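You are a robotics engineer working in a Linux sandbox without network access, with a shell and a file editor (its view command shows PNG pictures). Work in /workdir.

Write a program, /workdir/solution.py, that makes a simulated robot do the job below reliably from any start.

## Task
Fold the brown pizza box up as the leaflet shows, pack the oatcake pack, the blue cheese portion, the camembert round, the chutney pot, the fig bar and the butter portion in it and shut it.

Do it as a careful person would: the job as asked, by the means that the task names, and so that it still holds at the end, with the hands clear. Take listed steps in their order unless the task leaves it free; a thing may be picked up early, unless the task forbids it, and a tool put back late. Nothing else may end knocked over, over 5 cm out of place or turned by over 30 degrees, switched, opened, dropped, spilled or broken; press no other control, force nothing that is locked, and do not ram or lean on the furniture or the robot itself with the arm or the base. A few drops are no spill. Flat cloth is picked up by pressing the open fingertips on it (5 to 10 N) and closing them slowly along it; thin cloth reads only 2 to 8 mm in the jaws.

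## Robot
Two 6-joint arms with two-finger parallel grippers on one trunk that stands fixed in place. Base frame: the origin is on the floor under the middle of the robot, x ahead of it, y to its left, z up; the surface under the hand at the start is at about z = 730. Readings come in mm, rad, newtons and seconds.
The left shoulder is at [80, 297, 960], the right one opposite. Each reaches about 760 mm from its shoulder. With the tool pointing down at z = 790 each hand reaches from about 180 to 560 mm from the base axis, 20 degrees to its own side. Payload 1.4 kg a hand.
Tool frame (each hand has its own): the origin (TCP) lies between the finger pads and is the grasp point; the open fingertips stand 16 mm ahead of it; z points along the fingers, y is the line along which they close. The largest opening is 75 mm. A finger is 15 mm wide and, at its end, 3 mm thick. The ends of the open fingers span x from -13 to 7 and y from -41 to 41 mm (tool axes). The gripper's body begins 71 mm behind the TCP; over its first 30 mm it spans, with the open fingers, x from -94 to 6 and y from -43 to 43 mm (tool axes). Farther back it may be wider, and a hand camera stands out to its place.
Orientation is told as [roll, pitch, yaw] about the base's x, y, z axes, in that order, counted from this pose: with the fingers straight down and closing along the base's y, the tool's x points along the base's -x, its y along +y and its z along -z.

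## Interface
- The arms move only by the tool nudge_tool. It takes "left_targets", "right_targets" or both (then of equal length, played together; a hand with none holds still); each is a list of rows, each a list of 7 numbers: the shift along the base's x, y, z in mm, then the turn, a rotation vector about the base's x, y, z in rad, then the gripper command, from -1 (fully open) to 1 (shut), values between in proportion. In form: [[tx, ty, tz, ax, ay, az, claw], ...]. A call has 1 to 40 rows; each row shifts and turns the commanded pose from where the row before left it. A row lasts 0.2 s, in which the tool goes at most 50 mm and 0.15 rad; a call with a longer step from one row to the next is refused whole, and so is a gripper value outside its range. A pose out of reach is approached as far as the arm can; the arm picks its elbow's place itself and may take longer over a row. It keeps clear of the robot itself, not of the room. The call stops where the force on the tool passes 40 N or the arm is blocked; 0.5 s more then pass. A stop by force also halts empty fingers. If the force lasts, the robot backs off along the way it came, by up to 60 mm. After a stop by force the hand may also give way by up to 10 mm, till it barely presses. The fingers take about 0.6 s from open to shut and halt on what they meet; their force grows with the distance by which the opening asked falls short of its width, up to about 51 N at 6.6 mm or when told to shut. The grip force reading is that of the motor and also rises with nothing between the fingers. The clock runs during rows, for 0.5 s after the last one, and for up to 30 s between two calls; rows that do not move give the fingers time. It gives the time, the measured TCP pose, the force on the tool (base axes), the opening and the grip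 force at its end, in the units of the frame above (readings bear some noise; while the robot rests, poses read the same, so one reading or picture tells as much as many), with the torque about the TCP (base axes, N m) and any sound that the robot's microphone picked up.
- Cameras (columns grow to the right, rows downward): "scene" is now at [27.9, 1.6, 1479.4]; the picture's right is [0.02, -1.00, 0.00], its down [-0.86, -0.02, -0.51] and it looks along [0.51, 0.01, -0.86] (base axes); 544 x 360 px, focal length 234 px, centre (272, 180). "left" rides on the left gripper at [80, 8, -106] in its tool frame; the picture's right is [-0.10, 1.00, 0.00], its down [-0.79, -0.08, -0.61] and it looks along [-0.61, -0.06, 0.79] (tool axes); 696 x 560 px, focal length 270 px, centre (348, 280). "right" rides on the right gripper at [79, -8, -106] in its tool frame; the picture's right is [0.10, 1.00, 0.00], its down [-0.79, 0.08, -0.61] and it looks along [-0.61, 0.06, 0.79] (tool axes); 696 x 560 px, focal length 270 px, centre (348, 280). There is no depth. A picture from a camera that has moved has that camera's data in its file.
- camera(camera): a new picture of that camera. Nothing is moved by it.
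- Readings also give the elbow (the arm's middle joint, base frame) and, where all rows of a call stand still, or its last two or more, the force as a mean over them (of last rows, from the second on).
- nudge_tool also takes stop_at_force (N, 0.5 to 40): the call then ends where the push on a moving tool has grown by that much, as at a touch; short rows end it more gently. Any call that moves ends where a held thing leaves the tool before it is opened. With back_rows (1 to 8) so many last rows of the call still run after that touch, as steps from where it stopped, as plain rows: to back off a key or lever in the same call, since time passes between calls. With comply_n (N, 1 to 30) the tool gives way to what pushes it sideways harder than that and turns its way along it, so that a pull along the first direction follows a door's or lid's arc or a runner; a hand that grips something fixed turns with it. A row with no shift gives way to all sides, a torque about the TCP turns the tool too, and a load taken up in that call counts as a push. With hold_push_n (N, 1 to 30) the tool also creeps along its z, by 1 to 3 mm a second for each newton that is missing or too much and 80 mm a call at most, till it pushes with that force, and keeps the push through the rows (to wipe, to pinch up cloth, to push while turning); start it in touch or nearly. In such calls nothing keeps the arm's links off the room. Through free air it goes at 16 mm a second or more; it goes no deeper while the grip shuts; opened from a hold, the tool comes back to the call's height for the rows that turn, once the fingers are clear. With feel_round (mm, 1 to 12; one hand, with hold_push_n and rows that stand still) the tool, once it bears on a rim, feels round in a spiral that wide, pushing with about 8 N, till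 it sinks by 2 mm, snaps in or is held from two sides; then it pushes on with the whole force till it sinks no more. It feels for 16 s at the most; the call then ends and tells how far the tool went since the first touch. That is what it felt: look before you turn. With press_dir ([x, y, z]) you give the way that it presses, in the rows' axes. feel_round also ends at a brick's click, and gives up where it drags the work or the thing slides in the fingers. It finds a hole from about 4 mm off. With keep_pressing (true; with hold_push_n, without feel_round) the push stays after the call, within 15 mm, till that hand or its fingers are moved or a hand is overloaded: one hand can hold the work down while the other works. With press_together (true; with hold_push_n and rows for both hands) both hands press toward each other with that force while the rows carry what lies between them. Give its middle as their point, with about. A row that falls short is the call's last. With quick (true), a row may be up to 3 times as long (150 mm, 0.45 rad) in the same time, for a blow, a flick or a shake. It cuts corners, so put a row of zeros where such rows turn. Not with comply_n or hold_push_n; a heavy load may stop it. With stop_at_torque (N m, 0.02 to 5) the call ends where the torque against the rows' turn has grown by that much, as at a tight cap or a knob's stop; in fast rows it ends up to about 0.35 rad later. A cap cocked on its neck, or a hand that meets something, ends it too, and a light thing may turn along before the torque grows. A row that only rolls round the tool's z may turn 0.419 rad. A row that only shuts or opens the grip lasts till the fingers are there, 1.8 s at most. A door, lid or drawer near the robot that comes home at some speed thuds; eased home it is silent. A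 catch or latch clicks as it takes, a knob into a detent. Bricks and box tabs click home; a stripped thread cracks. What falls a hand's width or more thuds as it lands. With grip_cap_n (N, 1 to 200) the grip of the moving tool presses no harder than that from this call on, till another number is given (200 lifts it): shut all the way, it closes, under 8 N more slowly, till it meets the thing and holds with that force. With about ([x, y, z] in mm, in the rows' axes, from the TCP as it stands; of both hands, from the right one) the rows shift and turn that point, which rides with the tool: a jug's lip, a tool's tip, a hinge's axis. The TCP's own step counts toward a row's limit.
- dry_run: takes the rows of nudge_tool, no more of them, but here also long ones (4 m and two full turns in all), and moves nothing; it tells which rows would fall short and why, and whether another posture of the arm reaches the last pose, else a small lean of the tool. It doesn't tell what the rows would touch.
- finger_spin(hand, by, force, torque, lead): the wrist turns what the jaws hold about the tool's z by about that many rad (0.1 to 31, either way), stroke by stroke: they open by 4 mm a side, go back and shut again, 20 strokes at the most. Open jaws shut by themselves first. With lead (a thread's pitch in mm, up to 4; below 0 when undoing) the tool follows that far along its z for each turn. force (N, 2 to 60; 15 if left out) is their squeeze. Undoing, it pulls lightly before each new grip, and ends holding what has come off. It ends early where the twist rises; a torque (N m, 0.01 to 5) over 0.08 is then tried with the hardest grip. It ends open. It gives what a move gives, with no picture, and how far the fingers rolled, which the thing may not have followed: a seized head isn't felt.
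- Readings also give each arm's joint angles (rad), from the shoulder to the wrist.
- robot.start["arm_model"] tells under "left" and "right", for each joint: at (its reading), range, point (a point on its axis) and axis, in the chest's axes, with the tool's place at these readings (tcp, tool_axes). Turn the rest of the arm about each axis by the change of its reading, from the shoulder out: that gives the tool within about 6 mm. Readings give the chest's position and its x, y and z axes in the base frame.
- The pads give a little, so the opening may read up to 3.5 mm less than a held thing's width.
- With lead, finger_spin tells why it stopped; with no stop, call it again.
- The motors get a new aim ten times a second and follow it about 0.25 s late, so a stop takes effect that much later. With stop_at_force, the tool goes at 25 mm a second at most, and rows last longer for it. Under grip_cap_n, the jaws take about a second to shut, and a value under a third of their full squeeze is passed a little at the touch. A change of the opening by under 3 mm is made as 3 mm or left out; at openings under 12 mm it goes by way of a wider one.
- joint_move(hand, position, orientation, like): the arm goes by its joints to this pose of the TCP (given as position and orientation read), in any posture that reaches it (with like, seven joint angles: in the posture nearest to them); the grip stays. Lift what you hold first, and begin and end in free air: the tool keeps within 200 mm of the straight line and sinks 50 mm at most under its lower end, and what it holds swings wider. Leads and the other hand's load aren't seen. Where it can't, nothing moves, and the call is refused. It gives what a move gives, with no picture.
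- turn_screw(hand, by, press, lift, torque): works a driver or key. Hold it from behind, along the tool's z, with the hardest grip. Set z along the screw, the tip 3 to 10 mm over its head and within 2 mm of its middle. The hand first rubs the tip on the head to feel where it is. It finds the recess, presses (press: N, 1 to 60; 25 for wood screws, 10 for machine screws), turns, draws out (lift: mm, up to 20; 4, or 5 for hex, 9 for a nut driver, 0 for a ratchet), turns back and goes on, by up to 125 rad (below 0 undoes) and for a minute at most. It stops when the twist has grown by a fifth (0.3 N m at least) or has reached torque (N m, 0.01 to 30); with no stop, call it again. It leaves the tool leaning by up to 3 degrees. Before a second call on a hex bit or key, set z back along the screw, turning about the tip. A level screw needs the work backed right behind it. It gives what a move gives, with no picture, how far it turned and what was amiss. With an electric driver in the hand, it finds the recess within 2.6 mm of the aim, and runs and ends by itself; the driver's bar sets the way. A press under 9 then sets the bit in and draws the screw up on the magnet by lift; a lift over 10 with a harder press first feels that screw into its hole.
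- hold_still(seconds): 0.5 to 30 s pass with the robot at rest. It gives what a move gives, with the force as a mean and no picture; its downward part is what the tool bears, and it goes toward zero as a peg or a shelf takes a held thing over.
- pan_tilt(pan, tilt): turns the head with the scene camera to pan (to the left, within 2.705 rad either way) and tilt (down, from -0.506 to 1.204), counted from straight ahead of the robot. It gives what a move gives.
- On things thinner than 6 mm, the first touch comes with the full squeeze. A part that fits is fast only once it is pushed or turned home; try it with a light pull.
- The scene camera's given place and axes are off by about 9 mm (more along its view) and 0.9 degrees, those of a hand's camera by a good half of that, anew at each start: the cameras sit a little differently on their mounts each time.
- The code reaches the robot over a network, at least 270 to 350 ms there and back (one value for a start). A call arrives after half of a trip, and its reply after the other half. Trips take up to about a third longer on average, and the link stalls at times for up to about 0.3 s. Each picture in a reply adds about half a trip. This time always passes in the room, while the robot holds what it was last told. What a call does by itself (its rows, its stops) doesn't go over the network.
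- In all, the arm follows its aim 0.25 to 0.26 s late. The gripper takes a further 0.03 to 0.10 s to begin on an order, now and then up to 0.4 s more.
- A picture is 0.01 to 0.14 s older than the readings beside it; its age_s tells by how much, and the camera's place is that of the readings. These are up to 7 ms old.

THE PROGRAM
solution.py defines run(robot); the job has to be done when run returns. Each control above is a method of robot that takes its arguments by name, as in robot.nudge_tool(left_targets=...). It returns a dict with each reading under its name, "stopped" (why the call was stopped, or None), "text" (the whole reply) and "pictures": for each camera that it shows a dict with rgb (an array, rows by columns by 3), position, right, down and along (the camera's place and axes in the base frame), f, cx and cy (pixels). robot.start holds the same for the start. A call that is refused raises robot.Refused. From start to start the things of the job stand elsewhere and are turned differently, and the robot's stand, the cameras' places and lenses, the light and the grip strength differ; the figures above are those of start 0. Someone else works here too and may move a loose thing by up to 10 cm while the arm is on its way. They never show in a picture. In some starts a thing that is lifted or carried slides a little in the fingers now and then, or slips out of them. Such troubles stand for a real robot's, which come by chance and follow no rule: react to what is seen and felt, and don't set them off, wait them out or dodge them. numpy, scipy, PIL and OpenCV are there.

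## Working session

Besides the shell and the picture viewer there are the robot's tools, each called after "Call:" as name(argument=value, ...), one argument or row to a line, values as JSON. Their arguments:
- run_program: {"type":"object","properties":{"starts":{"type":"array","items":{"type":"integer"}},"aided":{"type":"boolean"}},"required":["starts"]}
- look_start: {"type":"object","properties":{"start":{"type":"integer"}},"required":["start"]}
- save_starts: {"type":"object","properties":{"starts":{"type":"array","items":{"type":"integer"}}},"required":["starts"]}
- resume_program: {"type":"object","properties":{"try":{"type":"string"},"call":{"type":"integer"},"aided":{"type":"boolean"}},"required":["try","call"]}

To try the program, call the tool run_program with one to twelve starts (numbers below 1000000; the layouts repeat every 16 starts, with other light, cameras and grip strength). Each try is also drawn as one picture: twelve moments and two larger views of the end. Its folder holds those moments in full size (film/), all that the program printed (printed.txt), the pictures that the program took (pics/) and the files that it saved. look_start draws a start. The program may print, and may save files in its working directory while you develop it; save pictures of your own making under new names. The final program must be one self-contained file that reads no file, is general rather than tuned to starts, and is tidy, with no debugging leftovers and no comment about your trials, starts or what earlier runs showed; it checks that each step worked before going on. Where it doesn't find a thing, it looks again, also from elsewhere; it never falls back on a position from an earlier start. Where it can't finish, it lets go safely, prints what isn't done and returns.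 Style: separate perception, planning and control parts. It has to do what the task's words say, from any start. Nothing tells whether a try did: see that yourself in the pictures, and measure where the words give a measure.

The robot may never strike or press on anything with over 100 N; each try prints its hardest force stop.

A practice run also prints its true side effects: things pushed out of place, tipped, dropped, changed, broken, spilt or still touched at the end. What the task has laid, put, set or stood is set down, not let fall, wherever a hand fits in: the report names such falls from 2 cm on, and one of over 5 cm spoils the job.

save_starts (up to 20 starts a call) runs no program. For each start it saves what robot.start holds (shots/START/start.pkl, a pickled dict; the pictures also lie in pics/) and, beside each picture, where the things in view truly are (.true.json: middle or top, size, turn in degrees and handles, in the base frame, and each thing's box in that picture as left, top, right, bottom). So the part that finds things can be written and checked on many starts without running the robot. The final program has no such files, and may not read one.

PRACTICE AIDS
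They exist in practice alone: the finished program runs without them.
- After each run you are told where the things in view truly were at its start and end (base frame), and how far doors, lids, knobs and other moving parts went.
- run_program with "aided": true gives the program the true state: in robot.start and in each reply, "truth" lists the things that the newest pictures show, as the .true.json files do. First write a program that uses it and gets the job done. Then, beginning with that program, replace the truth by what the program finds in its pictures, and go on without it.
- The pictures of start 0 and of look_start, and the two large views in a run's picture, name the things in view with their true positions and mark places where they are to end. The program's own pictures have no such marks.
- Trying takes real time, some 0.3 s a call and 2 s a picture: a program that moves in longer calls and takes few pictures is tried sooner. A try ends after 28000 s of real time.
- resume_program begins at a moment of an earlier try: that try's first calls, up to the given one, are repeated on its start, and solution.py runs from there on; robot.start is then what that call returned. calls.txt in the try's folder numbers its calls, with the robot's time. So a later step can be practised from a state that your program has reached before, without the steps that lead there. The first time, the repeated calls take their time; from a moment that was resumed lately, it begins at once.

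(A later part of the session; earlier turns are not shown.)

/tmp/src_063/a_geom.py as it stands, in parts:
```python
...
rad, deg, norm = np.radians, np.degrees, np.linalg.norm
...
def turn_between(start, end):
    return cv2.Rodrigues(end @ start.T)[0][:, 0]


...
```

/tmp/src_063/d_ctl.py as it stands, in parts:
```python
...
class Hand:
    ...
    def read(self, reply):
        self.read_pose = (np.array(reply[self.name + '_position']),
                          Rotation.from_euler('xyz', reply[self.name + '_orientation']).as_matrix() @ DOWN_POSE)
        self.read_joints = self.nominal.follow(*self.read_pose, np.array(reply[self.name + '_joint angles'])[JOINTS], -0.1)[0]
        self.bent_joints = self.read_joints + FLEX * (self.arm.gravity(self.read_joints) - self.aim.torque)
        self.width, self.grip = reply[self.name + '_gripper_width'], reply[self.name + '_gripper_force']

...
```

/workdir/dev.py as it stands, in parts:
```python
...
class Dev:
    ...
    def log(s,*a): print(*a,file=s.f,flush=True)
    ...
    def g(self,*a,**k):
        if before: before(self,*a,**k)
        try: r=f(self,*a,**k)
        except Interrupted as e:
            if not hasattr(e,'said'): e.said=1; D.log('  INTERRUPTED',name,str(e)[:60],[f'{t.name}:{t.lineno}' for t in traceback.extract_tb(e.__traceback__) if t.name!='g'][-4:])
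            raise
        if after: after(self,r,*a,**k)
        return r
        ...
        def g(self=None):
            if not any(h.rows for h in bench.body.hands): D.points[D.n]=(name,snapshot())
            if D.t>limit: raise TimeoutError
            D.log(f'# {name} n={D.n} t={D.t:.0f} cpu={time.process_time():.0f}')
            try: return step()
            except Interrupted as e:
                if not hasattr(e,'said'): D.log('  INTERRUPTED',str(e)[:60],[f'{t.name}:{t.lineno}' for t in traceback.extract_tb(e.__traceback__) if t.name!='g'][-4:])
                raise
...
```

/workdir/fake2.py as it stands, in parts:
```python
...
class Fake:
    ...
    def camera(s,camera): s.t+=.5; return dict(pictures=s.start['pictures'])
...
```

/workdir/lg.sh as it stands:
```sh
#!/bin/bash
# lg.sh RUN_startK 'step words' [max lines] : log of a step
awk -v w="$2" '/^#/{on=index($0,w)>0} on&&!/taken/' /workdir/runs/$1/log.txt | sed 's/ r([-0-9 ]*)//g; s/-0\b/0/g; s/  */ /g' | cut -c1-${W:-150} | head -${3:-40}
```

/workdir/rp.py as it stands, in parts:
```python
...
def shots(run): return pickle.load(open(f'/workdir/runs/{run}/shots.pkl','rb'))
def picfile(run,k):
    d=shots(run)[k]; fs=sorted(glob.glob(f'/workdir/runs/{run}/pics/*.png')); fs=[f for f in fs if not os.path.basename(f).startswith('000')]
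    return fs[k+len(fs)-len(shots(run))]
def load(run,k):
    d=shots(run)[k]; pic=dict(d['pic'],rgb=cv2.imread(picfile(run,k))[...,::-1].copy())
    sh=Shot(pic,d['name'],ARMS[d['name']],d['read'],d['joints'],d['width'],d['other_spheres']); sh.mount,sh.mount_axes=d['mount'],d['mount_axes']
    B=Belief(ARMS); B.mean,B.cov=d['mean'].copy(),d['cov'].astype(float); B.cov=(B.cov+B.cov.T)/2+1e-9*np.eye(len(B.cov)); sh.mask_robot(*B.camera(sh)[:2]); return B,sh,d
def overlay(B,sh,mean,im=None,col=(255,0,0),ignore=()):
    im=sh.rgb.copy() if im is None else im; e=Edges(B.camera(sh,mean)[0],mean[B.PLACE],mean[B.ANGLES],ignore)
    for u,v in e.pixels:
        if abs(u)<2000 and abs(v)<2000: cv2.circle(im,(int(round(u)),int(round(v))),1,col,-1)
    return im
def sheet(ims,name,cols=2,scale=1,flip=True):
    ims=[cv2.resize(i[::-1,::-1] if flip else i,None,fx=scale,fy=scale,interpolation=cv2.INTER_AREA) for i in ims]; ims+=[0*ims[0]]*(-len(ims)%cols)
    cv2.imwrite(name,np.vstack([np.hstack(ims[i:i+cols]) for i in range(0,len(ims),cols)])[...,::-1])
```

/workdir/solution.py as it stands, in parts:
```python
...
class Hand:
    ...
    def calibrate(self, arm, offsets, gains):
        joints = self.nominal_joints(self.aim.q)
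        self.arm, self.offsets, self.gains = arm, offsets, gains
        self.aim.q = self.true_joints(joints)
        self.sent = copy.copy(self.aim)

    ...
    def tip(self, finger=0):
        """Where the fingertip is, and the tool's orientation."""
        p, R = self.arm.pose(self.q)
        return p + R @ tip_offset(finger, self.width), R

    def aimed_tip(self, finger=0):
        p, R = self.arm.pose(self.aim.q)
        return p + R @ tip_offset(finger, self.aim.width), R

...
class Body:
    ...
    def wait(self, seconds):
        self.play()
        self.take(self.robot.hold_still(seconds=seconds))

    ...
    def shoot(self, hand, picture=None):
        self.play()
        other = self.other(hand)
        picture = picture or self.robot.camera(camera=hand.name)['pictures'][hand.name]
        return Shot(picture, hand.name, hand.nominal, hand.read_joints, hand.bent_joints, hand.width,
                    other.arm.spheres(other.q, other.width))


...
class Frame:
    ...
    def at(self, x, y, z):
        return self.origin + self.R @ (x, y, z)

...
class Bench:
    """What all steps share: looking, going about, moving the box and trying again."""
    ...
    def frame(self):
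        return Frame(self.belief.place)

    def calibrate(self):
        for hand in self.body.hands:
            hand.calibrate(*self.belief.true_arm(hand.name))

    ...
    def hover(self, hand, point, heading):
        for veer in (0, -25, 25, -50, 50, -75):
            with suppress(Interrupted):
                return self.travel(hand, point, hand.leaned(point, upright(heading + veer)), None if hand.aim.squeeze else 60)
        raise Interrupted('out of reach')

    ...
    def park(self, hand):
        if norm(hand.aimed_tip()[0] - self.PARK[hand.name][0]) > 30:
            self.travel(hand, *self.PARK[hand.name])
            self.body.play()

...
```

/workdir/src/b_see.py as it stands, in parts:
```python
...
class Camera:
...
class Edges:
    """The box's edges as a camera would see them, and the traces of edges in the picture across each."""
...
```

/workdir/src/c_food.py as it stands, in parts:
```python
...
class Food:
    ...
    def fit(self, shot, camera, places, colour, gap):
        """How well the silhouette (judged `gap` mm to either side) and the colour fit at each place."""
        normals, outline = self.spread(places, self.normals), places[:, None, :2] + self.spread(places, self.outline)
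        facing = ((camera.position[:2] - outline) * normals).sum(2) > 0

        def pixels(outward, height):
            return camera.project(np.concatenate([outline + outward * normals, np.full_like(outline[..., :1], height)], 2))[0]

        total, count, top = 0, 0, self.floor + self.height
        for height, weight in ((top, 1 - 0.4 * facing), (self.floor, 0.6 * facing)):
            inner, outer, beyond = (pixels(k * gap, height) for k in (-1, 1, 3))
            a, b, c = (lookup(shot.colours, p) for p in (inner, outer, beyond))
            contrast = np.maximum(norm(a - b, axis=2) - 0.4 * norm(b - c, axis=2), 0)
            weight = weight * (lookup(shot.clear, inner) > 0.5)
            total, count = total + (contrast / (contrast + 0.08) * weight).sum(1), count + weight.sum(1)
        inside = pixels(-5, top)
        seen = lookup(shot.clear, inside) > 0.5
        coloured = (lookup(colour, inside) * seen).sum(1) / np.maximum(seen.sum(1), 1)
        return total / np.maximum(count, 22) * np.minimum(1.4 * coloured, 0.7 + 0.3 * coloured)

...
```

```bash
cd /workdir; cat > /tmp/tk.sh <<'EOF'
for r in "$@"; do echo "== $r"; awk '/ = lid/{l=$3} /> tuck_flap/{on=1;prev=""} on&&/L\(.*R\(/{print l,"|",prev,"|",$0; on=0} on{prev=$3" "$4" "$5" "$6" "$7" "$8}' runs/$r/log.txt | sed 's/ r([^)]*)//g; s/ w[0-9]* g[0-9]*//g; s/ [0-9]* [0-9]*s / /; s/  */ /g' | cut -c1-150; done
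EOF
bash /tmp/tk.sh 064_start{128,129,131,132,133,136,134,135,137,140}
```

```text
== 064_start128
66.9 | L(-2 91 106) e(-2 2 1) | L(-7 82 48) e(-7 0 -9) f(-0 -1 2) R(-9 -39 58) e(-4 3 -0) f(-0 3 -12) | lid=84 flap=129 [422 -87 -2]
70.5 | L(-2 93 93) e(-2 1 1) | L(-7 81 48) e(-7 -2 -9) f(-0 0 2) R(-15 -37 58) e(-10 5 -0) f(1 3 -14) | back=90 lid=84 flap=132 [419 -90 -2]
71.3 | L(-3 93 92) e(-3 1 2) | L(-7 81 48) e(-7 -2 -9) f(-0 0 2) R(-16 -34 58) e(-11 7 -0) f(0 2 -11) | back=90 lid=84 flap=132 [419 -92 -2]
70.0 | L(-3 92 95) e(-3 1 1) | L(-9 81 47) e(-9 -1 -9) f(0 0 2) R(-15 -35 58) e(-10 7 -1) f(1 3 -13) | back=90 lid=85 flap=135 [417 -92 -3]
70.3 | L(-3 91 95) e(-3 0 1) | L(-7 81 48) e(-7 -1 -9) f(0 -0 2) R(-16 -37 58) e(-11 5 -1) f(1 3 -14) | back=90 lid=85 flap=134 [417 -95 -3]
== 064_start129
63.3 | L(0 88 120) e(0 2 2) | L(-5 84 46) e(-5 1 -11) f(0 -1 2) R(-10 -38 57) e(-5 4 -1) f(0 4 -14) | lid=84 flap=136 [421 -184 -2]
== 064_start131
69.5 | L(-2 95 97) e(-2 3 -0) | L(-4 82 48) e(-4 -0 -9) f(-0 -0 2) R(-8 -37 58) e(-3 5 -0) f(1 4 -13) | lid=85 flap=135 [424 -90 -1]
74.5 | L(-2 97 80) e(-2 1 -0) | L(-4 81 50) e(-4 -1 -7) f(-0 -1 2) R(-14 -35 57) e(-9 7 -1) f(1 4 -14) | lid=90 flap=117 [421 -97 -2]
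== 064_start132
66.2 | L(-1 90 106) e(-1 3 -1) | L(-5 84 49) e(-5 1 -8) f(0 -2 1) R(-8 -40 57) e(-3 1 -2) f(1 4 -14) | lid=84 flap=125 [452 -87 -2]
== 064_start133
66.7 | L(-2 92 106) e(-2 3 -1) | L(-7 83 48) e(-7 0 -9) f(0 -1 2) R(-8 -37 57) e(-3 4 -2) f(0 3 -12) | lid=84 flap=131 [421 -88 0]
== 064_start136
67.4 | L(-1 93 104) e(-1 4 1) | L(-6 84 51) e(-6 1 -6) f(-0 -2 1) R(-9 -41 57) e(-4 0 -1) f(1 5 -14) | lid=84 flap=130 [417 -87 -1]
== 064_start134
69.6 | L(-2 93 97) e(-2 2 1) | L(-7 81 48) e(-7 -1 -9) f(-0 -0 2) R(-9 -37 59) e(-4 5 0) f(1 4 -15) | lid=85 flap=138 [456 -143 -1]
69.2 | L(-2 92 98) e(-2 1 1) | L(-7 81 47) e(-7 -2 -10) f(0 -0 2) R(-8 -32 60) e(-3 10 1) f(0 3 -13) | back=90 lid=85 flap=138 [456 -145 -1]
69.1 | L(-2 92 98) e(-2 1 1) | L(-6 80 47) e(-6 -2 -10) f(-0 0 2) R(-7 -33 59) e(-2 9 1) f(-0 3 -13) | back=90 lid=85 flap=140 [456 -146 -1]
71.7 | L(-1 93 90) e(-1 1 1) | L(-7 79 47) e(-7 -3 -10) f(-0 1 2) R(-15 -32 59) e(-10 10 0) f(1 3 -15) | back=90 lid=85 flap=143 [456 -147 -1]
70.0 | L(-2 93 95) e(-2 2 1) | L(-9 79 47) e(-9 -3 -10) f(-0 1 2) R(-10 -32 59) e(-5 10 0) f(1 3 -15) | back=90 lid=85 flap=143 [456 -148 -1]
69.6 | L(-1 93 97) e(-1 2 1) | L(-6 80 47) e(-6 -2 -10) f(-0 -0 1) R(-8 -33 59) e(-3 9 0) f(0 3 -14) | back=90 lid=85 flap=143 [456 -148 -1]
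== 064_start135
71.4 | L(-1 95 92) e(-1 1 1) | L(-2 81 49) e(-2 -1 -8) f(0 -1 2) R(-10 -31 60) e(-5 10 2) f(0 2 -12) | lid=85 flap=134 [455 -103 -1]
75.2 | L(0 96 80) e(0 -0 3) | L(-3 81 50) e(-3 -1 -7) f(0 -1 2) R(-15 -31 59) e(-10 11 1) f(1 2 -13) | back=90 lid=85 flap=135 [454 -106 -2]
75.8 | L(-0 96 79) e(-0 0 3) | L(-3 80 51) e(-3 -2 -6) f(0 -1 1) R(-16 -32 59) e(-11 10 0) f(2 3 -14) | back=88 lid=88 flap=126 [453 -113 -2]
74.2 | L(-0 96 84) e(-0 1 3) | L(-4 81 49) e(-4 -2 -8) f(-0 -0 2) R(-14 -32 59) e(-9 9 1) f(1 3 -15) | lid=85 flap=138 [452 -121 -1]
74.8 | L(-0 96 83) e(-0 0 3) | L(-4 81 50) e(-4 -2 -7) f(0 -1 1) R(-16 -30 59) e(-11 11 1) f(2 3 -15) | back=90 lid=85 flap=134 [451 -126 -1]
74.4 | L(-0 97 85) e(-0 2 4) | L(-1 77 66) e(-1 -5 9) f(0 -1 -1) R(-17 -31 73) e(-12 11 14) f(5 8 -25) | flap=94 [450 -142 -1]
== 064_start137
70.0 | L(-1 96 95) e(-1 3 -0) | L(0 74 84) e(0 -8 27) f(1 -4 -5) R(-15 -36 70) e(-10 6 11) f(4 8 -24) | back=86 lid=82 flap=77 [421 -200 -3]
69.8 | L(-1 94 97) e(-1 1 0) | L(-3 73 80) e(-3 -10 23) f(1 -2 -3) R(-17 -35 71) e(-12 7 13) f(5 8 -26) | lid=81 flap=78 [419 -205 -3]
69.2 | L(2 93 101) e(2 1 3) | L(-5 77 74) e(-5 -6 17) f(1 -3 -3) R(-14 -35 70) e(-9 6 11) f(4 8 -24) | lid=82 flap=73 [419 -205 -2]
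69.9 | L(0 97 95) e(0 5 -1) | L(-2 75 79) e(-2 -7 22) f(1 -3 -3) R(-19 -36 70) e(-14 5 12) f(5 9 -27) | lid=81 flap=78 [417 -217 -3]
70.0 | L(-0 95 96) e(-0 3 0) | L(-3 74 80) e(-3 -9 23) f(1 -3 -3) R(-15 -36 71) e(-10 6 13) f(5 8 -26) | lid=81 flap=78 [416 -218 -3]
69.7 | L(2 94 98) e(2 2 2) | L(-3 76 76) e(-3 -7 19) f(1 -3 -3) R(-15 -35 72) e(-10 6 13) f(5 8 -25) | lid=81 flap=78 [416 -218 -3]
== 064_start140
69.3 | L(-1 92 97) e(-1 1 0) | L(-6 79 48) e(-6 -3 -9) f(-0 0 2) R(-10 -36 59) e(-5 6 0) f(1 4 -13) | lid=85 flap=140 [453 -97 -2]
72.4 | L(-1 93 88) e(-1 0 2) | L(-5 78 47) e(-5 -4 -10) f(-0 1 2) R(-12 -32 59) e(-7 10 1) f(1 3 -13) | back=90 lid=85 flap=141 [452 -99 -2]
72.7 | L(-1 92 88) e(-1 -0 2) | L(-6 78 48) e(-6 -4 -9) f(-0 1 2) R(-15 -32 59) e(-10 10 0) f(1 3 -14) | back=90 lid=85 flap=142 [450 -103 -3]
72.1 | L(-1 91 89) e(-1 -1 1) | L(-8 78 47) e(-8 -4 -10) f(-0 1 3) R(-12 -32 59) e(-7 10 1) f(1 2 -12) | back=90 lid=85 flap=142 [449 -106 -3]
71.5 | L(-1 91 92) e(-1 -1 2) | L(-5 79 47) e(-5 -4 -10) f(-0 1 3) R(-13 -32 59) e(-8 9 1) f(1 3 -13) | back=90 lid=85 flap=142 [448 -108 -3]
73.5 | L(-1 93 85) e(-1 -1 3) | L(-6 79 48) e(-6 -3 -9) f(-0 0 3) R(-15 -31 59) e(-10 10 0) f(1 3 -13) | back=90 lid=85 flap=142 [447 -111 -3]
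```

```bash
cd /workdir; for s in 128 129 130 131 132 133 134 135 136 137 140 141; do echo "$s: $(grep -E '^ = (flap|near wing|far wing) [6-9][0-9] ' runs/064_start$s/log.txt | sed 's/^ = //; s/(true /(/; s/ wing//' | tr '\n' ';') back: $(awk '/^# raise/{on=1} /^# pack/{on=0} on' runs/064_start$s/log.txt | grep -o 'flap=[0-9]*' | tr '\n' ' ') shut: $(awk '/^# shut/{on=1} /> tuck_flap/{if(on)exit} on' runs/064_start$s/log.txt | grep -o 'flap=[0-9]*' | tr '\n' ' ')"; done; W=190 ./lg.sh 064_start137 shut 400 | sed -n '8,30p' | sed 's/ r([^)]*)//g; s/ w0 g[0-9]*//g'
```

```text
128: flap 79 (78) over 1;near 89 (91) over 1;far 92 (88) over 1; back: flap=76  shut: 
129: flap 76 (74) over 1;near 90 (91) over 1;far 91 (88) over 1; back: flap=72  shut: 
130: flap 79 (78) over 1;near 84 (84) over 1;near 84 (84) over 1;far 91 (89) over 1; back:  shut: 
131: flap 76 (74) over 1;near 86 (89) over 1;far 93 (90) over 1; back: flap=68  shut: 
132: flap 81 (78) over 1;near 89 (89) over 1;far 93 (90) over 1; back:  shut: 
133: flap 76 (74) over 1;near 86 (89) over 1;far 92 (88) over 1; back:  shut: 
134: flap 81 (78) over 1;near 92 (90) over 1;far 92 (90) over 1; back: flap=68  shut: 
135: flap 76 (74) over 1;near 85 (86) over 1;far 93 (89) over 1; back:  shut: 
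136: flap 80 (78) over 1;near 89 (91) over 1;far 93 (89) over 1; back: flap=74 flap=73  shut: 
137: flap 77 (74) over 1;near 88 (88) over 1;far 90 (88) over 1; back: flap=68  shut: 
140: flap 79 (78) over 1;near 84 (85) over 1;far 93 (90) over 1; back:  shut: 
141: flap 77 (74) over 1;near 89 (90) over 1;far 93 (90) over 1; back: flap=71  shut: 
 378 1072s R(-8 -103 189) e(-3 0 -2) f(1 1 0) | lid=7 [423 -189 -1 t1]
 379 1074s L(-5 96 25) e(0 1 -1) f(0 2 -10) w9 g57 R(-6 -60 170) e(-1 -2 -6) f(1 1 -1) | lid=18 [423 -189 -1 t1]
 > lower_lid
 > back_stop
 380 1081s L(-2 103 39) e(-2 0 1) f(0 -1 -1) | [422 -186 -1]
 381 1083s R(-10 -28 149) e(-5 3 -3) f(0 0 -2) | lid=36 [422 -186 -1]
 382 1085s R(-11 -21 120) e(-6 3 -4) f(0 1 -3) | lid=48 [422 -187 -2]
 383 1087s R(-11 -31 94) e(-6 -1 -5) f(1 1 -4) | lid=58 [422 -187 -2]
 384 1089s R(-11 -43 76) e(-6 -2 -6) f(0 -1 -3) | back=90 lid=68 [422 -187 -2]
 385 1092s L(-1 136 85) e(-1 1 -5) f(-1 1 1) | NBE=90 [422 -187 -2]
 = lid 70.0 (true 69.5)
 > tuck_flap 70
 387 1094s L(-2 118 92) e(-2 1 -4) f(0 0 0) | [422 -187 -2]
 388 1096s L(-1 96 95) e(-1 3 0) f(0 -2 -1) | flap=72 [422 -187 -2]
 389 1101s L(0 74 84) e(0 -8 27) f(1 -4 -5) R(-15 -36 70) e(-10 6 11) f(4 8 -24) | back=86 lid=82 flap=77 [421 -200 -3]
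 390 1103s R(-16 -49 75) e(-11 -6 -10) f(0 0 2) | inner=98 lid=88 flap=45 [420 -199 -3]
 391 1105s L(0 125 56) e(0 0 -8) f(-1 1 1) | lid=76 flap=56 [420 -199 -3]
 = tucked False
 > lower_lid
 > back_stop
 392 1108s L(-2 102 38) e(-2 -1 0) f(0 -1 -1) | [420 -199 -3]
 393 1109s R(-15 -48 76) e(-10 -6 -9) f(0 0 1) | [420 -199 -3]
 394 1111s L(1 137 84) e(1 2 -6) f(0 0 0) | [420 -199 -3]
```

```bash
cd /workdir; for s in 130 141; do echo == $s; W=150 ./lg.sh 064_start$s pack 900 | grep -E '^#|> (take|stow) |INTERR|STOP' | cut -c1-140 | tail -32; done
```

```text
== 130
# pack the foods n=386 t=1106 cpu=23
 > take camembe right L1 p50
 > stow camembe right L1 p50 (51 -39)
 > take blue ch left L1 p41
 > stow blue ch left L1 p41 (0 -39)
 > take chutney left L1 p33
 INTERRUPTED take food not where expected ['take:2027', 'sight:2015']
# pack the foods n=421 t=1200 cpu=35
 INTERRUPTED take_stock box not recognised ['take_stock:2089', 'inspect:1214']
# pack the foods n=431 t=1224 cpu=42
 INTERRUPTED take_stock box not recognised ['take_stock:2089', 'inspect:1214']
# pack the foods n=442 t=1256 cpu=49
 INTERRUPTED take_stock box not recognised ['take_stock:2089', 'inspect:1214']
# pack the foods n=453 t=1287 cpu=55
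 INTERRUPTED take_stock box not recognised ['take_stock:2089', 'inspect:1214']
# pack the foods n=464 t=1318 cpu=62
 INTERRUPTED take_stock box not recognised ['take_stock:2089', 'inspect:1214']
# pack the foods n=475 t=1350 cpu=69
 INTERRUPTED take_stock box not recognised ['take_stock:2089', 'inspect:1214']
# pack the foods n=486 t=1382 cpu=76
 INTERRUPTED take_stock box not recognised ['take_stock:2089', 'inspect:1214']
# pack the foods n=497 t=1413 cpu=83
 INTERRUPTED take_stock box not recognised ['take_stock:2089', 'inspect:1214']
# pack the foods n=508 t=1444 cpu=90
 INTERRUPTED take_stock box not recognised ['take_stock:2089', 'inspect:1214']
== 141
 > take blue ch right L1 p15
 > stow blue ch right L1 p15 (51 -39)
 > take camembe left L1 p25
 > stow camembe left L1 p25 (0 -39)
 > take fig bar left L1 p25
 > stow fig bar left L1 p25 (51 33)
 > take butter left L0 p25
 > stow butter left L0 p25 (-51 -39)
 > take chutney left L1 p15
 > stow chutney left L1 p15 (0 33)
 > take oatcake left L1 p15
 > stow oatcake left L1 p15 (-51 33)
 STOP 397 stopped in row 8 (left hand): the held thing left the tool; the commanded pose is now the measured one
 INTERRUPTED shoot stopped in row 8 (left hand): the held thing left the tool; ['shoot:1025', 'play:970']
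# pack the foods n=400 t=1145 cpu=36
 INTERRUPTED take_stock box not recognised ['take_stock:2089', 'inspect:1214']
# pack the foods n=411 t=1170 cpu=42
 INTERRUPTED take_stock box not recognised ['take_stock:2089', 'inspect:1214']
# pack the foods n=422 t=1201 cpu=49
 INTERRUPTED take_stock box not recognised ['take_stock:2089', 'inspect:1214']
# pack the foods n=433 t=1232 cpu=56
 INTERRUPTED take_stock box not recognised ['take_stock:2089', 'inspect:1214']
# pack the foods n=444 t=1263 cpu=63
 INTERRUPTED take_stock box not recognised ['take_stock:2089', 'inspect:1214']
# pack the foods n=455 t=1293 cpu=69
 INTERRUPTED take_stock box not recognised ['take_stock:2089', 'inspect:1214']
# pack the foods n=466 t=1324 cpu=77
 INTERRUPTED take_stock box not recognised ['take_stock:2089', 'inspect:1214']
# pack the foods n=477 t=1355 cpu=83
 INTERRUPTED take_stock box not recognised ['take_stock:2089', 'inspect:1214']
# pack the foods n=488 t=1386 cpu=90
 INTERRUPTED take_stock box not recognised ['take_stock:2089', 'inspect:1214']
```

```bash
cd /workdir; W=150 ./lg.sh 064_start130 pack 900 | grep -B6 -A22 'food not where' | sed 's/ r([^)]*)//g'; echo; W=150 ./lg.sh 064_start141 pack 900 | grep -B8 -A16 'STOP 397' | sed 's/ r([^)]*)//g'
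```

```text
 415 1184s L(8 -38 40) e(1 1 0) f(1 0 -1) w52 g6 | [455 -96 -1]
 416 1186s L(5 -37 9) e(-2 2 0) f(1 0 -3) w52 g6 | [455 -96 -1]
 417 1189s L(11 -41 75) e(4 -2 -1) f(0 0 1) w62 g0 | [455 -96 -1]
 > take chutney left L1 p33
 418 1192s L(134 367 72) e(-2 4 0) f(2 0 -2) w75 g0 | [455 -96 -1]
 chutney 0.27 at(568 269 0) err(10 1 0)
 INTERRUPTED take food not where expected ['take:2027', 'sight:2015']
 > free_hands
 > withdraw left
 420 1196s L(117 369 101) e(-2 1 -6) f(-2 0 4) w75 g0 | [455 -96 -1]
 421 1200s L(-161 462 201) e(-2 -1 1) f(0 0 0) w75 g0 | [455 -96 -1]
# pack the foods n=421 t=1200 cpu=35
 > take_stock
 422 1203s L(-28 32 110) e(-8 2 -20) f(3 -2 -4) w60 g0 | [455 -96 -1]
 423 look72 l REJECT 0.21/-113 (428 -66 -1) err(-27 30 0) | [455 -96 -1]
 > search
 424 1208s L(-164 463 198) e(-4 1 -2) f(1 0 4) w60 g0 | [455 -96 -1]
 425 1211s R(-69 -172 254) e(0 4 -1) f(0 0 0) w60 g0 | [455 -96 -1]
 426 look73 r ok 0.77/137 (455 -96 -1) err(0 0 0) | [455 -96 -1]
 427 1218s L(-30 35 106) e(-10 5 -24) f(1 0 3) w60 g0 | [455 -96 -1]
 428 look74 l REJECT 0.24/-98 (428 -67 -2) err(-27 29 -1) | [455 -96 -1]
 > search
 429 1223s L(-165 463 200) e(-5 -2 0) f(1 0 3) w60 g0 | [455 -96 -1]
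 430 1224s R(-72 -170 254) e(1 4 -1) f(0 0 0) w60 g0 | [455 -96 -1]
 431 look75 r ok 0.81/147 (454 -97 0) err(-1 -1 1) | [455 -96 -1]
 INTERRUPTED take_stock box not recognised ['take_stock:2089', 'inspect:1214']
 > free_hands
# pack the foods n=431 t=1224 cpu=42
 > take_stock

 391 1120s L(-4 33 6) e(-4 1 0) f(0 0 -3) w42 g6 | [428 -93 -1]
 392 1122s L(3 29 75) e(2 -4 -1) f(-1 2 4) w51 g0 | [428 -93 -1]
 > take oatcake left L1 p15
 393 1126s L(-48 289 70) e(-3 0 -2) f(0 0 -1) w75 g0 | [428 -93 -1]
 oatcake 0.83 at(391 197 -1) err(-1 1 0)
 395 1128s L(-41 288 33) e(-1 -1 -1) f(1 0 -2) w75 g0 | [428 -93 -1]
 396 1132s L(-41 288 4) e(-1 -1 -2) f(0 0 3) w54 g5 | [428 -93 -1]
 > stow oatcake left L1 p15 (-51 33)
 STOP 397 stopped in row 8 (left hand): the held thing left the tool; the commanded pose is now the measured one
 397 1136s L(-43 220 104) e(7 187 24) f(-19 -19 66) w26 g0 | [428 -93 -1]
 INTERRUPTED shoot stopped in row 8 (left hand): the held thing left the tool; ['shoot:1025', 'play:970']
 > free_hands
 > withdraw left
 398 1140s L(-46 224 141) e(-1 0 -2) f(0 0 3) w75 g0 | [428 -93 -1]
 > regain left
 399 1141s | [428 -93 -1]
 400 1145s L(-137 462 200) e(-2 1 0) f(0 0 3) w75 g0 | [428 -93 -1]
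# pack the foods n=400 t=1145 cpu=36
 > take_stock
 401 1148s L(-29 35 107) e(-9 5 -23) f(1 -1 3) w60 g0 | [428 -93 -1]
 402 look73 l REJECT 0.27/-88 (403 -69 -2) err(-25 24 -1) | [428 -93 -1]
 > search
 403 1153s L(-137 462 198) e(-3 1 -2) f(1 0 4) w60 g0 | [428 -93 -1]
 > regain right
 404 1154s | [428 -93 -1]
```

```bash
cd /workdir; cat > /tmp/t17.py <<'EOF'
import sys; sys.path.insert(0,'/workdir')
from rp import *
ims=[]
for run,k in(('064_start130',72),('064_start141',73)):
    B,sh,d=load(run,k); ims.append(overlay(B,sh,B.mean)); print(d['read'].round(2),ARMS['left'].low.round(2),ARMS['left'].high.round(2),d['doubts'])
    for j,dd in enumerate(shots(run)[:k+1]):
        if dd['name']=='left' and 'ok' in dd and j>45: print(j,dd['ok'],round(dd['found'],2),deg(dd['after'][24:30]).round(1),dd['after'][45:48].round(1),dd['read'].round(2))
sheet(ims,'/tmp/v.png',2,.9)
EOF
python3 /tmp/t17.py
```

```text
[ 0.75  1.23  0.37  1.37  1.55 -0.06] [-2.58 -1.54  0.03 -1.54  0.03 -2.06] [3.02 2.06 3.05 1.54 3.11 2.06] {}
61 True 0.8 [ 0.4 -0.4 -0.9 -4.1  0.1  0.9] [-1.7 -1.3  1.3] [0.6  1.17 0.63 1.3  1.62 0.59]
63 True 0.85 [ 0.2 -0.3 -1.  -4.   0.   0.5] [-1.1 -1.4  0.6] [ 0.74  1.13  0.5   1.27  1.55 -0.06]
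70 True 0.78 [ 0.3 -0.6 -1.  -3.9  0.5  0.9] [-2.1 -1.2  0.8] [0.91 1.19 0.69 0.85 2.09 0.76]
72 False 0.21 [ 0.3 -0.6 -0.9 -3.9  0.5  0.9] [-2.  -1.2  0.8] [ 0.75  1.23  0.37  1.37  1.55 -0.06]
[ 0.79  1.21  0.41  1.44  1.55 -0.07] [-2.58 -1.54  0.03 -1.54  0.03 -2.06] [3.02 2.06 3.05 1.54 3.11 2.06] {}
54 True 0.78 [-0.3 -0.3 -0.5 -3.1  0.3  2.4] [-6.2 -3.3  2.3] [0.63 0.99 0.98 1.14 1.59 0.55]
56 True 0.83 [-0.  -0.4 -0.8 -3.   0.3  3.2] [-6.9 -3.5  2.1] [ 0.79  1.07  0.6   1.32  1.55 -0.06]
63 True 0.78 [ 0.1 -0.3 -0.7 -3.2  0.3  3.7] [-6.7 -3.5  1.9] [ 0.85  1.12  0.69  0.94  1.55 -0.05]
65 False 0.32 [ 0.  -0.3 -0.7 -3.1  0.3  3.6] [-6.5 -3.6  1.9] [0.73 1.13 0.65 1.03 1.84 0.61]
67 True 0.81 [ 0.1 -0.1 -0.7 -3.1  0.3  3.7] [-7.  -3.4  2.5] [0.73 1.22 0.55 1.1  1.84 0.61]
69 True 0.77 [-0.1  0.1 -1.2 -3.1  0.2  2.8] [-6.8 -3.4  2.1] [ 0.88  1.03  0.9   0.93  1.27 -0.73]
71 True 0.75 [-0.   0.1 -1.2 -3.1  0.2  2.8] [-6.9 -3.4  2.3] [ 0.76  1.07  0.76  1.09  1.55 -0.05]
73 False 0.27 [-0.   0.1 -1.3 -3.1  0.2  2.8] [-6.9 -3.4  2.3] [ 0.79  1.21  0.41  1.44  1.55 -0.07]
```

View /tmp/v.png

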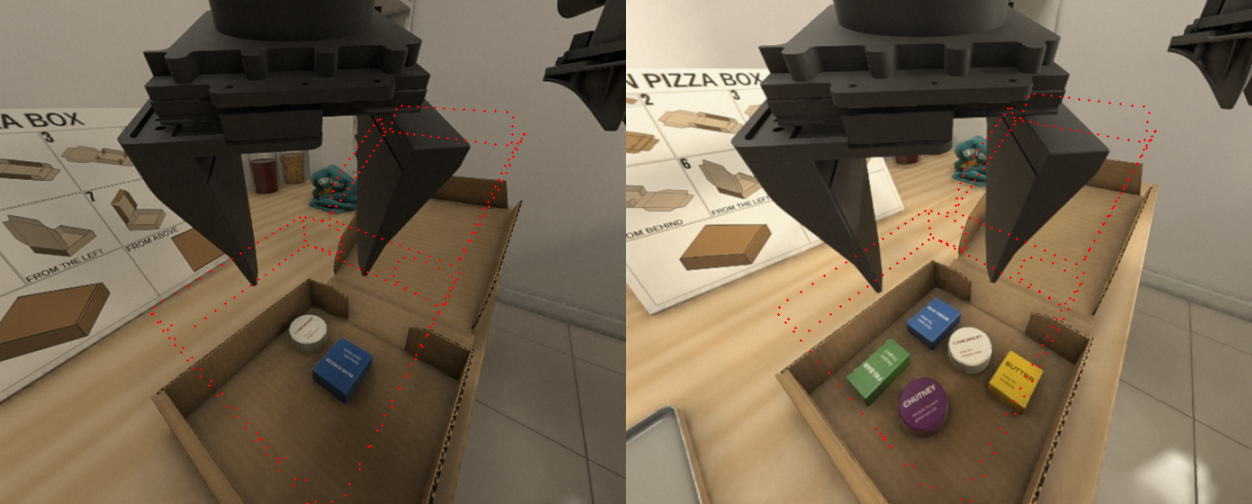

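```bash
cd /workdir; cat > /tmp/t18.py <<'EOF'
import sys; sys.path.insert(0,'/workdir')
from rp import *
for run,ks in(('064_start130',(63,70,71,72,74)),('064_start141',(56,65,71,73))):
    for k in ks:
        d=shots(run)[k]; print(k,d['n'],d['mount'].round(1),deg(turn_between(shots(run)[ks[0]]['mount_axes'],d['mount_axes'])).round(1),d['pic'].get('age_s'),d['read'].round(2),(d['joints']-d['read']).round(3),d['mean'][48:51].round(),d['box'])
EOF
python3 /tmp/t18.py; grep -E '^ *42[1-3]' runs/064_start130/calls.txt | cut -c1-400;  W=190 ./lg.sh 064_start130 pack 900 | grep -E '^ (388|389|422|427) '; grep -c EXTRA runs/064_start130/log.txt
```

```text
63 389 [  79.1    6.7 -105.8] [0. 0. 0.] 0.077 [ 0.74  1.13  0.5   1.27  1.55 -0.06] [ 0.001  0.007  0.011  0.003 -0.     0.   ] [453. -95.  -1.] [455. -96.  -1.]
70 413 [  80.     6.8 -106.6] [-0.1  0.1 -0. ] 0.088 [0.91 1.19 0.69 0.85 2.09 0.76] [ 0.001  0.007  0.011  0.005 -0.002  0.   ] [453. -95.  -1.] [455. -96.  -1.]
71 419 [  79.6    6.8 -106.3] [ 0.  -0.2 -0. ] 0.076 [ 0.05  0.88  1.29  0.5   1.56 -0.01] [-0.     0.006  0.011  0.006  0.    -0.   ] [452. -95.  -1.] [455. -96.  -1.]
72 423 [  79.5    6.5 -107.3] [-0.   0.1 -0. ] 0.086 [ 0.75  1.23  0.37  1.37  1.55 -0.06] [0.001 0.007 0.01  0.002 0.    0.   ] [452. -95.  -1.] [455. -96.  -1.]
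74 428 [  79.3    6.4 -108.1] [-0.1 -0.1 -0. ] 0.09 [ 0.74  1.23  0.38  1.36  1.55 -0.05] [ 0.001  0.007  0.01   0.002  0.    -0.   ] [455. -96.  -1.] [455. -96.  -1.]
56 327 [  80.2    9.3 -106.1] [0. 0. 0.] 0.106 [ 0.79  1.07  0.6   1.32  1.55 -0.06] [0.    0.007 0.01  0.002 0.    0.   ] [424. -91.  -1.] [428. -93.  -1.]
65 362 [  83.6   11.1 -102.9] [-1.   1.4  0.3] 0.082 [0.73 1.13 0.65 1.03 1.84 0.61] [ 0.001  0.007  0.011  0.004 -0.001  0.   ] [423. -93.  -1.] [428. -93.  -1.]
71 388 [  80.     9.4 -105.8] [ 0.  -0.  -0.1] 0.105 [ 0.76  1.07  0.76  1.09  1.55 -0.05] [0.    0.007 0.011 0.003 0.    0.   ] [425. -94.  -1.] [428. -93.  -1.]
73 402 [  78.6    8.9 -113.5] [-0.1 -1.3 -0. ] 0.083 [ 0.79  1.21  0.41  1.44  1.55 -0.07] [ 0.001  0.007  0.01   0.001 -0.    -0.   ] [425. -94.  -1.] [428. -93.  -1.]
421 1199.5 s nudge_tool
422 1203.2 s nudge_tool
423 1203.6 s camera
 388 1113s L(-20 26 133) e(0 -4 3) f(-1 1 1) w60 g0 | [455 -96 -1]
 389 look63 l ok 0.85/113 (453 -96 -1) err(-2 0 0) rim+4 | back=28 [455 -96 -1]
 422 1203s L(-28 32 110) e(-8 2 -20) f(3 -2 -4) w60 g0 | [455 -96 -1]
 427 1218s L(-30 35 106) e(-10 5 -24) f(1 0 3) w60 g0 | [455 -96 -1]
2
```

```bash
cd /workdir; cat > /tmp/t17.py <<'EOF'
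import sys; sys.path.insert(0,'/workdir')
from rp import *
ims=[]
for run,k in(('064_start130',63),('064_start130',72)):
    B,sh,d=load(run,k); im=overlay(B,sh,B.mean); p=d['pic']; c=Camera(p,np.array(p['position']),np.array([p[a] for a in('right','down','along')]).T)
    e=Edges(c,B.place,B.angles)
    for u,v in e.pixels: cv2.circle(im,(int(u),int(v)),1,(0,255,0),-1)
    ims.append(im); print(picfile(run,k),np.round(p['position']),np.round(p['along'],2),B.camera(sh)[0].position.round(),B.camera(sh)[0].axes[:,2].round(2)); print(open(picfile(run,k)[:-3]+'json').read()[:400].replace('\n','').replace(' ',''))
sheet(ims,'/tmp/v.png',2,.9)
EOF
python3 /tmp/t17.py
```

```text
/workdir/runs/064_start130/pics/445_left.png [379.  25. 960.] [ 0.5  -0.61 -0.61] [359.  16. 952.] [ 0.55 -0.63 -0.54]
{"position":[379.4,25.1,959.6],"right":[0.7814,0.6235,0.0227],"down":[0.3679,-0.4898,0.7905],"along":[0.504,-0.6093,-0.6121],"f":269.5,"cx":348.0,"cy":280.0,"age_s":0.077}
/workdir/runs/064_start130/pics/480_left.png [375.  26. 948.] [ 0.46 -0.58 -0.68] [354.  17. 940.] [ 0.51 -0.6  -0.62]
{"position":[374.8,26.3,948.4],"right":[0.7887,0.6148,0.0049],"down":[0.413,-0.5356,0.7366],"along":[0.4555,-0.5788,-0.6763],"f":269.5,"cx":348.0,"cy":280.0,"age_s":0.086}
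```

View /tmp/v.png

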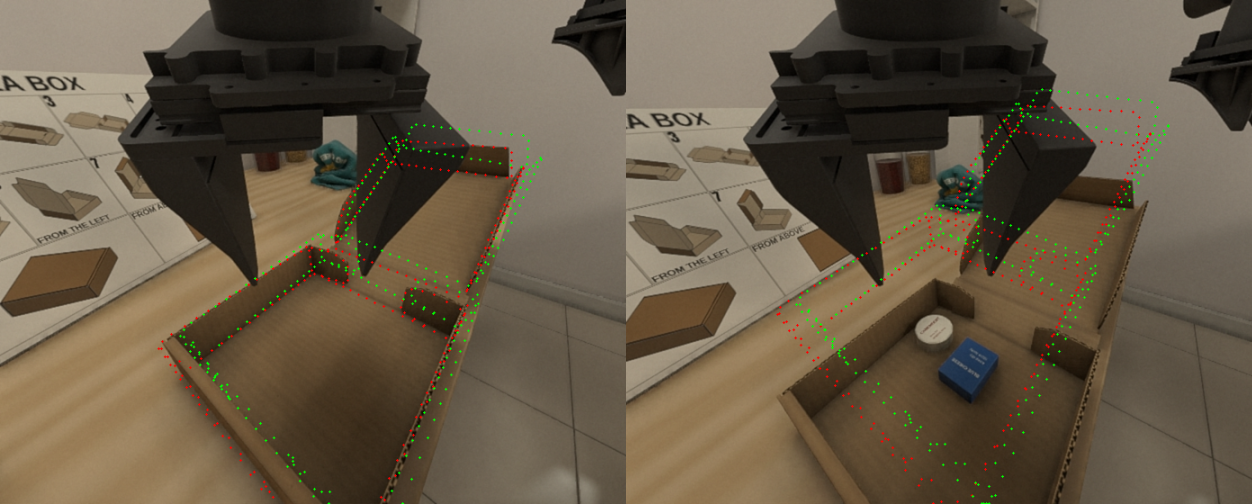

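```bash
cd /workdir; cat > /tmp/x2.py <<'EOF'
def run(robot):
    import pickle
    b=Bench(robot); d=pickle.load(open('/workdir/runs/064_start141/shots.pkl','rb'))[73]; b.belief.mean=d['mean'].copy(); b.calibrate(); b.located=True
    h=b.left; b.park(b.right)
    def report(tag):
        ref=None
        for k in range(4):
            sh=b.body.shoot(h); g=sh.grey[200:,:].astype('f4'); ref=g if ref is None else ref
            print(tag,k,'e',(h.tip()[0]-h.aimed_tip()[0]).round(),'q',h.read_joints[1:4].round(2),'aim',h.aim.plain[1:4].round(2),'mount',sh.mount.round(),'shift',np.round(cv2.phaseCorrelate(ref,g)[0]),round(sh.picture['age_s'],2))
            b.body.wait(0.5+0.07*k)
    b.park(h); b.hover(h,b.frame.at(-20,30,130),-46); print(np.array(h.rows)[-8:].round(2)); report('A')
    b.park(h); b.hover(h,b.frame.at(-20,70,120),-46); report('B')
EOF
cat src/*.py /tmp/x2.py > solution.py
```

```text
(no output)
```

Call:
run_program(
  starts=[141],
  aided=true,
)

```text
start 141: the program ran to its end; ended at 35 s after 21 calls; force stops 0; side effects: none; picture: runs/065_start141/film.png
truly, at the start (base frame, mm): brown pizza box middle [414.0, -173.0, 731.0], turned -178.0 degrees; oatcake pack middle [392.0, 196.0, 743.0], turned -91.0 degrees; brown pizza box inside top [414.0, -175.0, 733.0], turned -178.0 degrees; blue cheese portion middle [391.0, 120.0, 742.0], turned -91.0 degrees; camembert round middle [477.0, 195.0, 743.0], turned -91.0 degrees; chutney pot middle [476.0, 119.0, 743.0], turned -91.0 degrees; fig bar middle [562.0, 193.0, 742.0], turned -91.0 degrees; butter portion middle [561.0, 117.0, 742.0], turned -91.0 degrees; brown pizza box right front ear middle [291.0, -52.0, 731.0], turned to -0.0 degrees (shut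 90.0, open 0.0); brown pizza box right side middle [296.0, -177.0, 731.0], turned to -0.0 degrees (shut 90.0, open 0.0); brown pizza box front wall middle [410.0, -49.0, 731.0], turned to -0.0 degrees (shut 90.0, open 0.0); brown pizza box wall top middle [409.0, -22.0, 731.0], turned to -0.0 degrees (shut 90.0, open 0.0); brown pizza box inner wall middle [408.0, 6.0, 731.0], turned to 0.0 degrees (shut 90.0, open 0.0); brown pizza box right back ear middle [300.0, -300.0, 731.0], turned to 0.0 degrees (shut 90.0, open 0.0); brown pizza box left front ear middle [528.0, -44.0, 731.0], turned to -0.0 degrees (shut 90.0, open 0.0); brown pizza box back wall middle [418.0, -297.0, 731.0], turned to -0.0 degrees (shut 90.0, open 0.0)
truly, at the end (base frame, mm): brown pizza box middle [414.0, -173.0, 731.0], turned -178.0 degrees; brown pizza box inside top [414.0, -175.0, 733.0], turned -178.0 degrees; blue cheese portion middle [391.0, 120.0, 742.0], turned -91.0 degrees; chutney pot middle [476.0, 119.0, 743.0], turned -91.0 degrees; butter portion middle [561.0, 117.0, 742.0], turned -91.0 degrees; brown pizza box wall top middle [409.0, -22.0, 731.0], turned to -0.0 degrees (shut 90.0, open 0.0); brown pizza box inner wall middle [408.0, 6.0, 731.0], turned to 0.0 degrees (shut 90.0, open 0.0); brown pizza box front wall middle [410.0, -49.0, 731.0], turned to -0.0 degrees (shut 90.0, open 0.0); brown pizza box right front ear middle [291.0, -52.0, 731.0], turned to -0.0 degrees (shut 90.0, open 0.0); brown pizza box left front ear middle [528.0, -44.0, 731.0], turned to -0.0 degrees (shut 90.0, open 0.0); brown pizza box right side middle [296.0, -177.0, 731.0], turned to -0.0 degrees (shut 90.0, open 0.0); steel tray middle [477.0, 157.0, 736.0], turned -91.0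 degrees; brown pizza box left side middle [533.0, -169.0, 731.0], turned to 0.0 degrees (shut 90.0, open 0.0); brown pizza box right lid wing middle [314.0, -422.0, 731.0], turned to 0.0 degrees (shut 90.0, open 0.0); brown pizza box lid flap middle [427.0, -529.0, 731.0], turned to 0.0 degrees (shut 90.0, open 0.0); brown pizza box lid middle [423.0, -415.0, 731.0], turned to 0.0 degrees (shut 90.0, open 0.0)
truly, parts that move: brown pizza box right front ear turns from 90 (shut) to 0 (open) degrees: -0 at the start, -0 to -0 on the way, -0 at the end; brown pizza box right side turns from 90 (shut) to 0 (open) degrees: -0 at the start, -0 to -0 on the way, -0 at the end; brown pizza box front wall turns from 90 (shut) to 0 (open) degrees: -0 at the start, -0 to -0 on the way, -0 at the end; brown pizza box wall top turns from 90 (shut) to 0 (open) degrees: -0 at the start, -0 to -0 on the way, -0 at the end; brown pizza box inner wall turns from 90 (shut) to 0 (open) degrees: 0 at the start, 0 to 0 on the way, 0 at the end; brown pizza box right back ear turns from 90 (shut) to 0 (open) degrees: 0 at the start, 0 to 0 on the way, 0 at the end; brown pizza box left front ear turns from 90 (shut) to 0 (open) degrees: -0 at the start, -0 to -0 on the way, -0 at the end; brown pizza box back wall turns from 90 (shut) to 0 (open) degrees: -0 at the start, -0 to -0 on the way, -0 at the end
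[[ 1.069e+01 -4.253e+01 -7.470e+00 -1.000e-02 -2.000e-02 -8.000e-02
  -6.000e-01]
 [ 5.350e+00 -3.925e+01 -6.800e+00 -0.000e+00  1.000e-02 -9.000e-02
  -6.000e-01]
 [ 9.710e+00 -4.395e+01 -7.570e+00 -3.000e-02 -1.000e-02 -9.000e-02
  -6.000e-01]
 [ 1.030e+01 -4.308e+01 -7.520e+00 -2.000e-02 -1.000e-02 -8.000e-02
  -6.000e-01]
 [ 1.072e+01 -4.248e+01 -7.470e+00 -2.000e-02 -1.000e-02 -8.000e-02
  -6.000e-01]
 [ 0.000e+00  0.000e+00  0.000e+00  0.000e+00  0.000e+00  0.000e+00
  -6.000e-01]
 [ 0.000e+00  0.000e+00  0.000e+00  0.000e+00  0.000e+00  0.000e+00
  -6.000e-01]
 [ 0.000e+00  0.000e+00  0.000e+00  0.000e+00  0.000e+00  0.000e+00
  -6.000e-01]]
A 0 e [ -9.   4. -22.] q [1.21 0.41 1.44] aim [1.15 0.44 1.4 ] mount [  78.    9. -111.] shift [ 0. -0.] 0.09
A 1 e [ -7.   2. -17.] q [1.19 0.43 1.42] aim [1.15 0.44 1.4 ] mount [  80.    9. -106.] shift [-0. -0.] 0.09
A 2 e [ -7.   2. -17.] q [1.19 0.43 1.42] aim [1.15 0.44 1.4 ] mount [  80.    9. -106.] shift [-0. -0.] 0.11
A 3 e [ -7.   2. -17.] q [1.19 0.43 1.42] aim [1.15 0.44 1.4 ] mount [  80.    9. -106.] shift [-0.  0.] 0.11
B 0 e [-6. -1. -9.] q [1.16 0.52 1.46] aim [1.12 0.54 1.44] mount [  80.   10. -105.] shift [-0. -0.] 0.09
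B 1 e [ -8.   1. -12.] q [1.15 0.54 1.45] aim [1.12 0.54 1.44] mount [  79.    9. -106.] shift [0. 0.] 0.1
B 2 e [ -8.   1. -12.] q [1.15 0.54 1.45] aim [1.12 0.54 1.44] mount [  79.    9. -106.] shift [ 0. -0.] 0.09
B 3 e [ -8.   1. -12.] q [1.15 0.54 1.45] aim [1.12 0.54 1.44] mount [  79.    9. -106.] shift [ 0. -0.] 0.1
```

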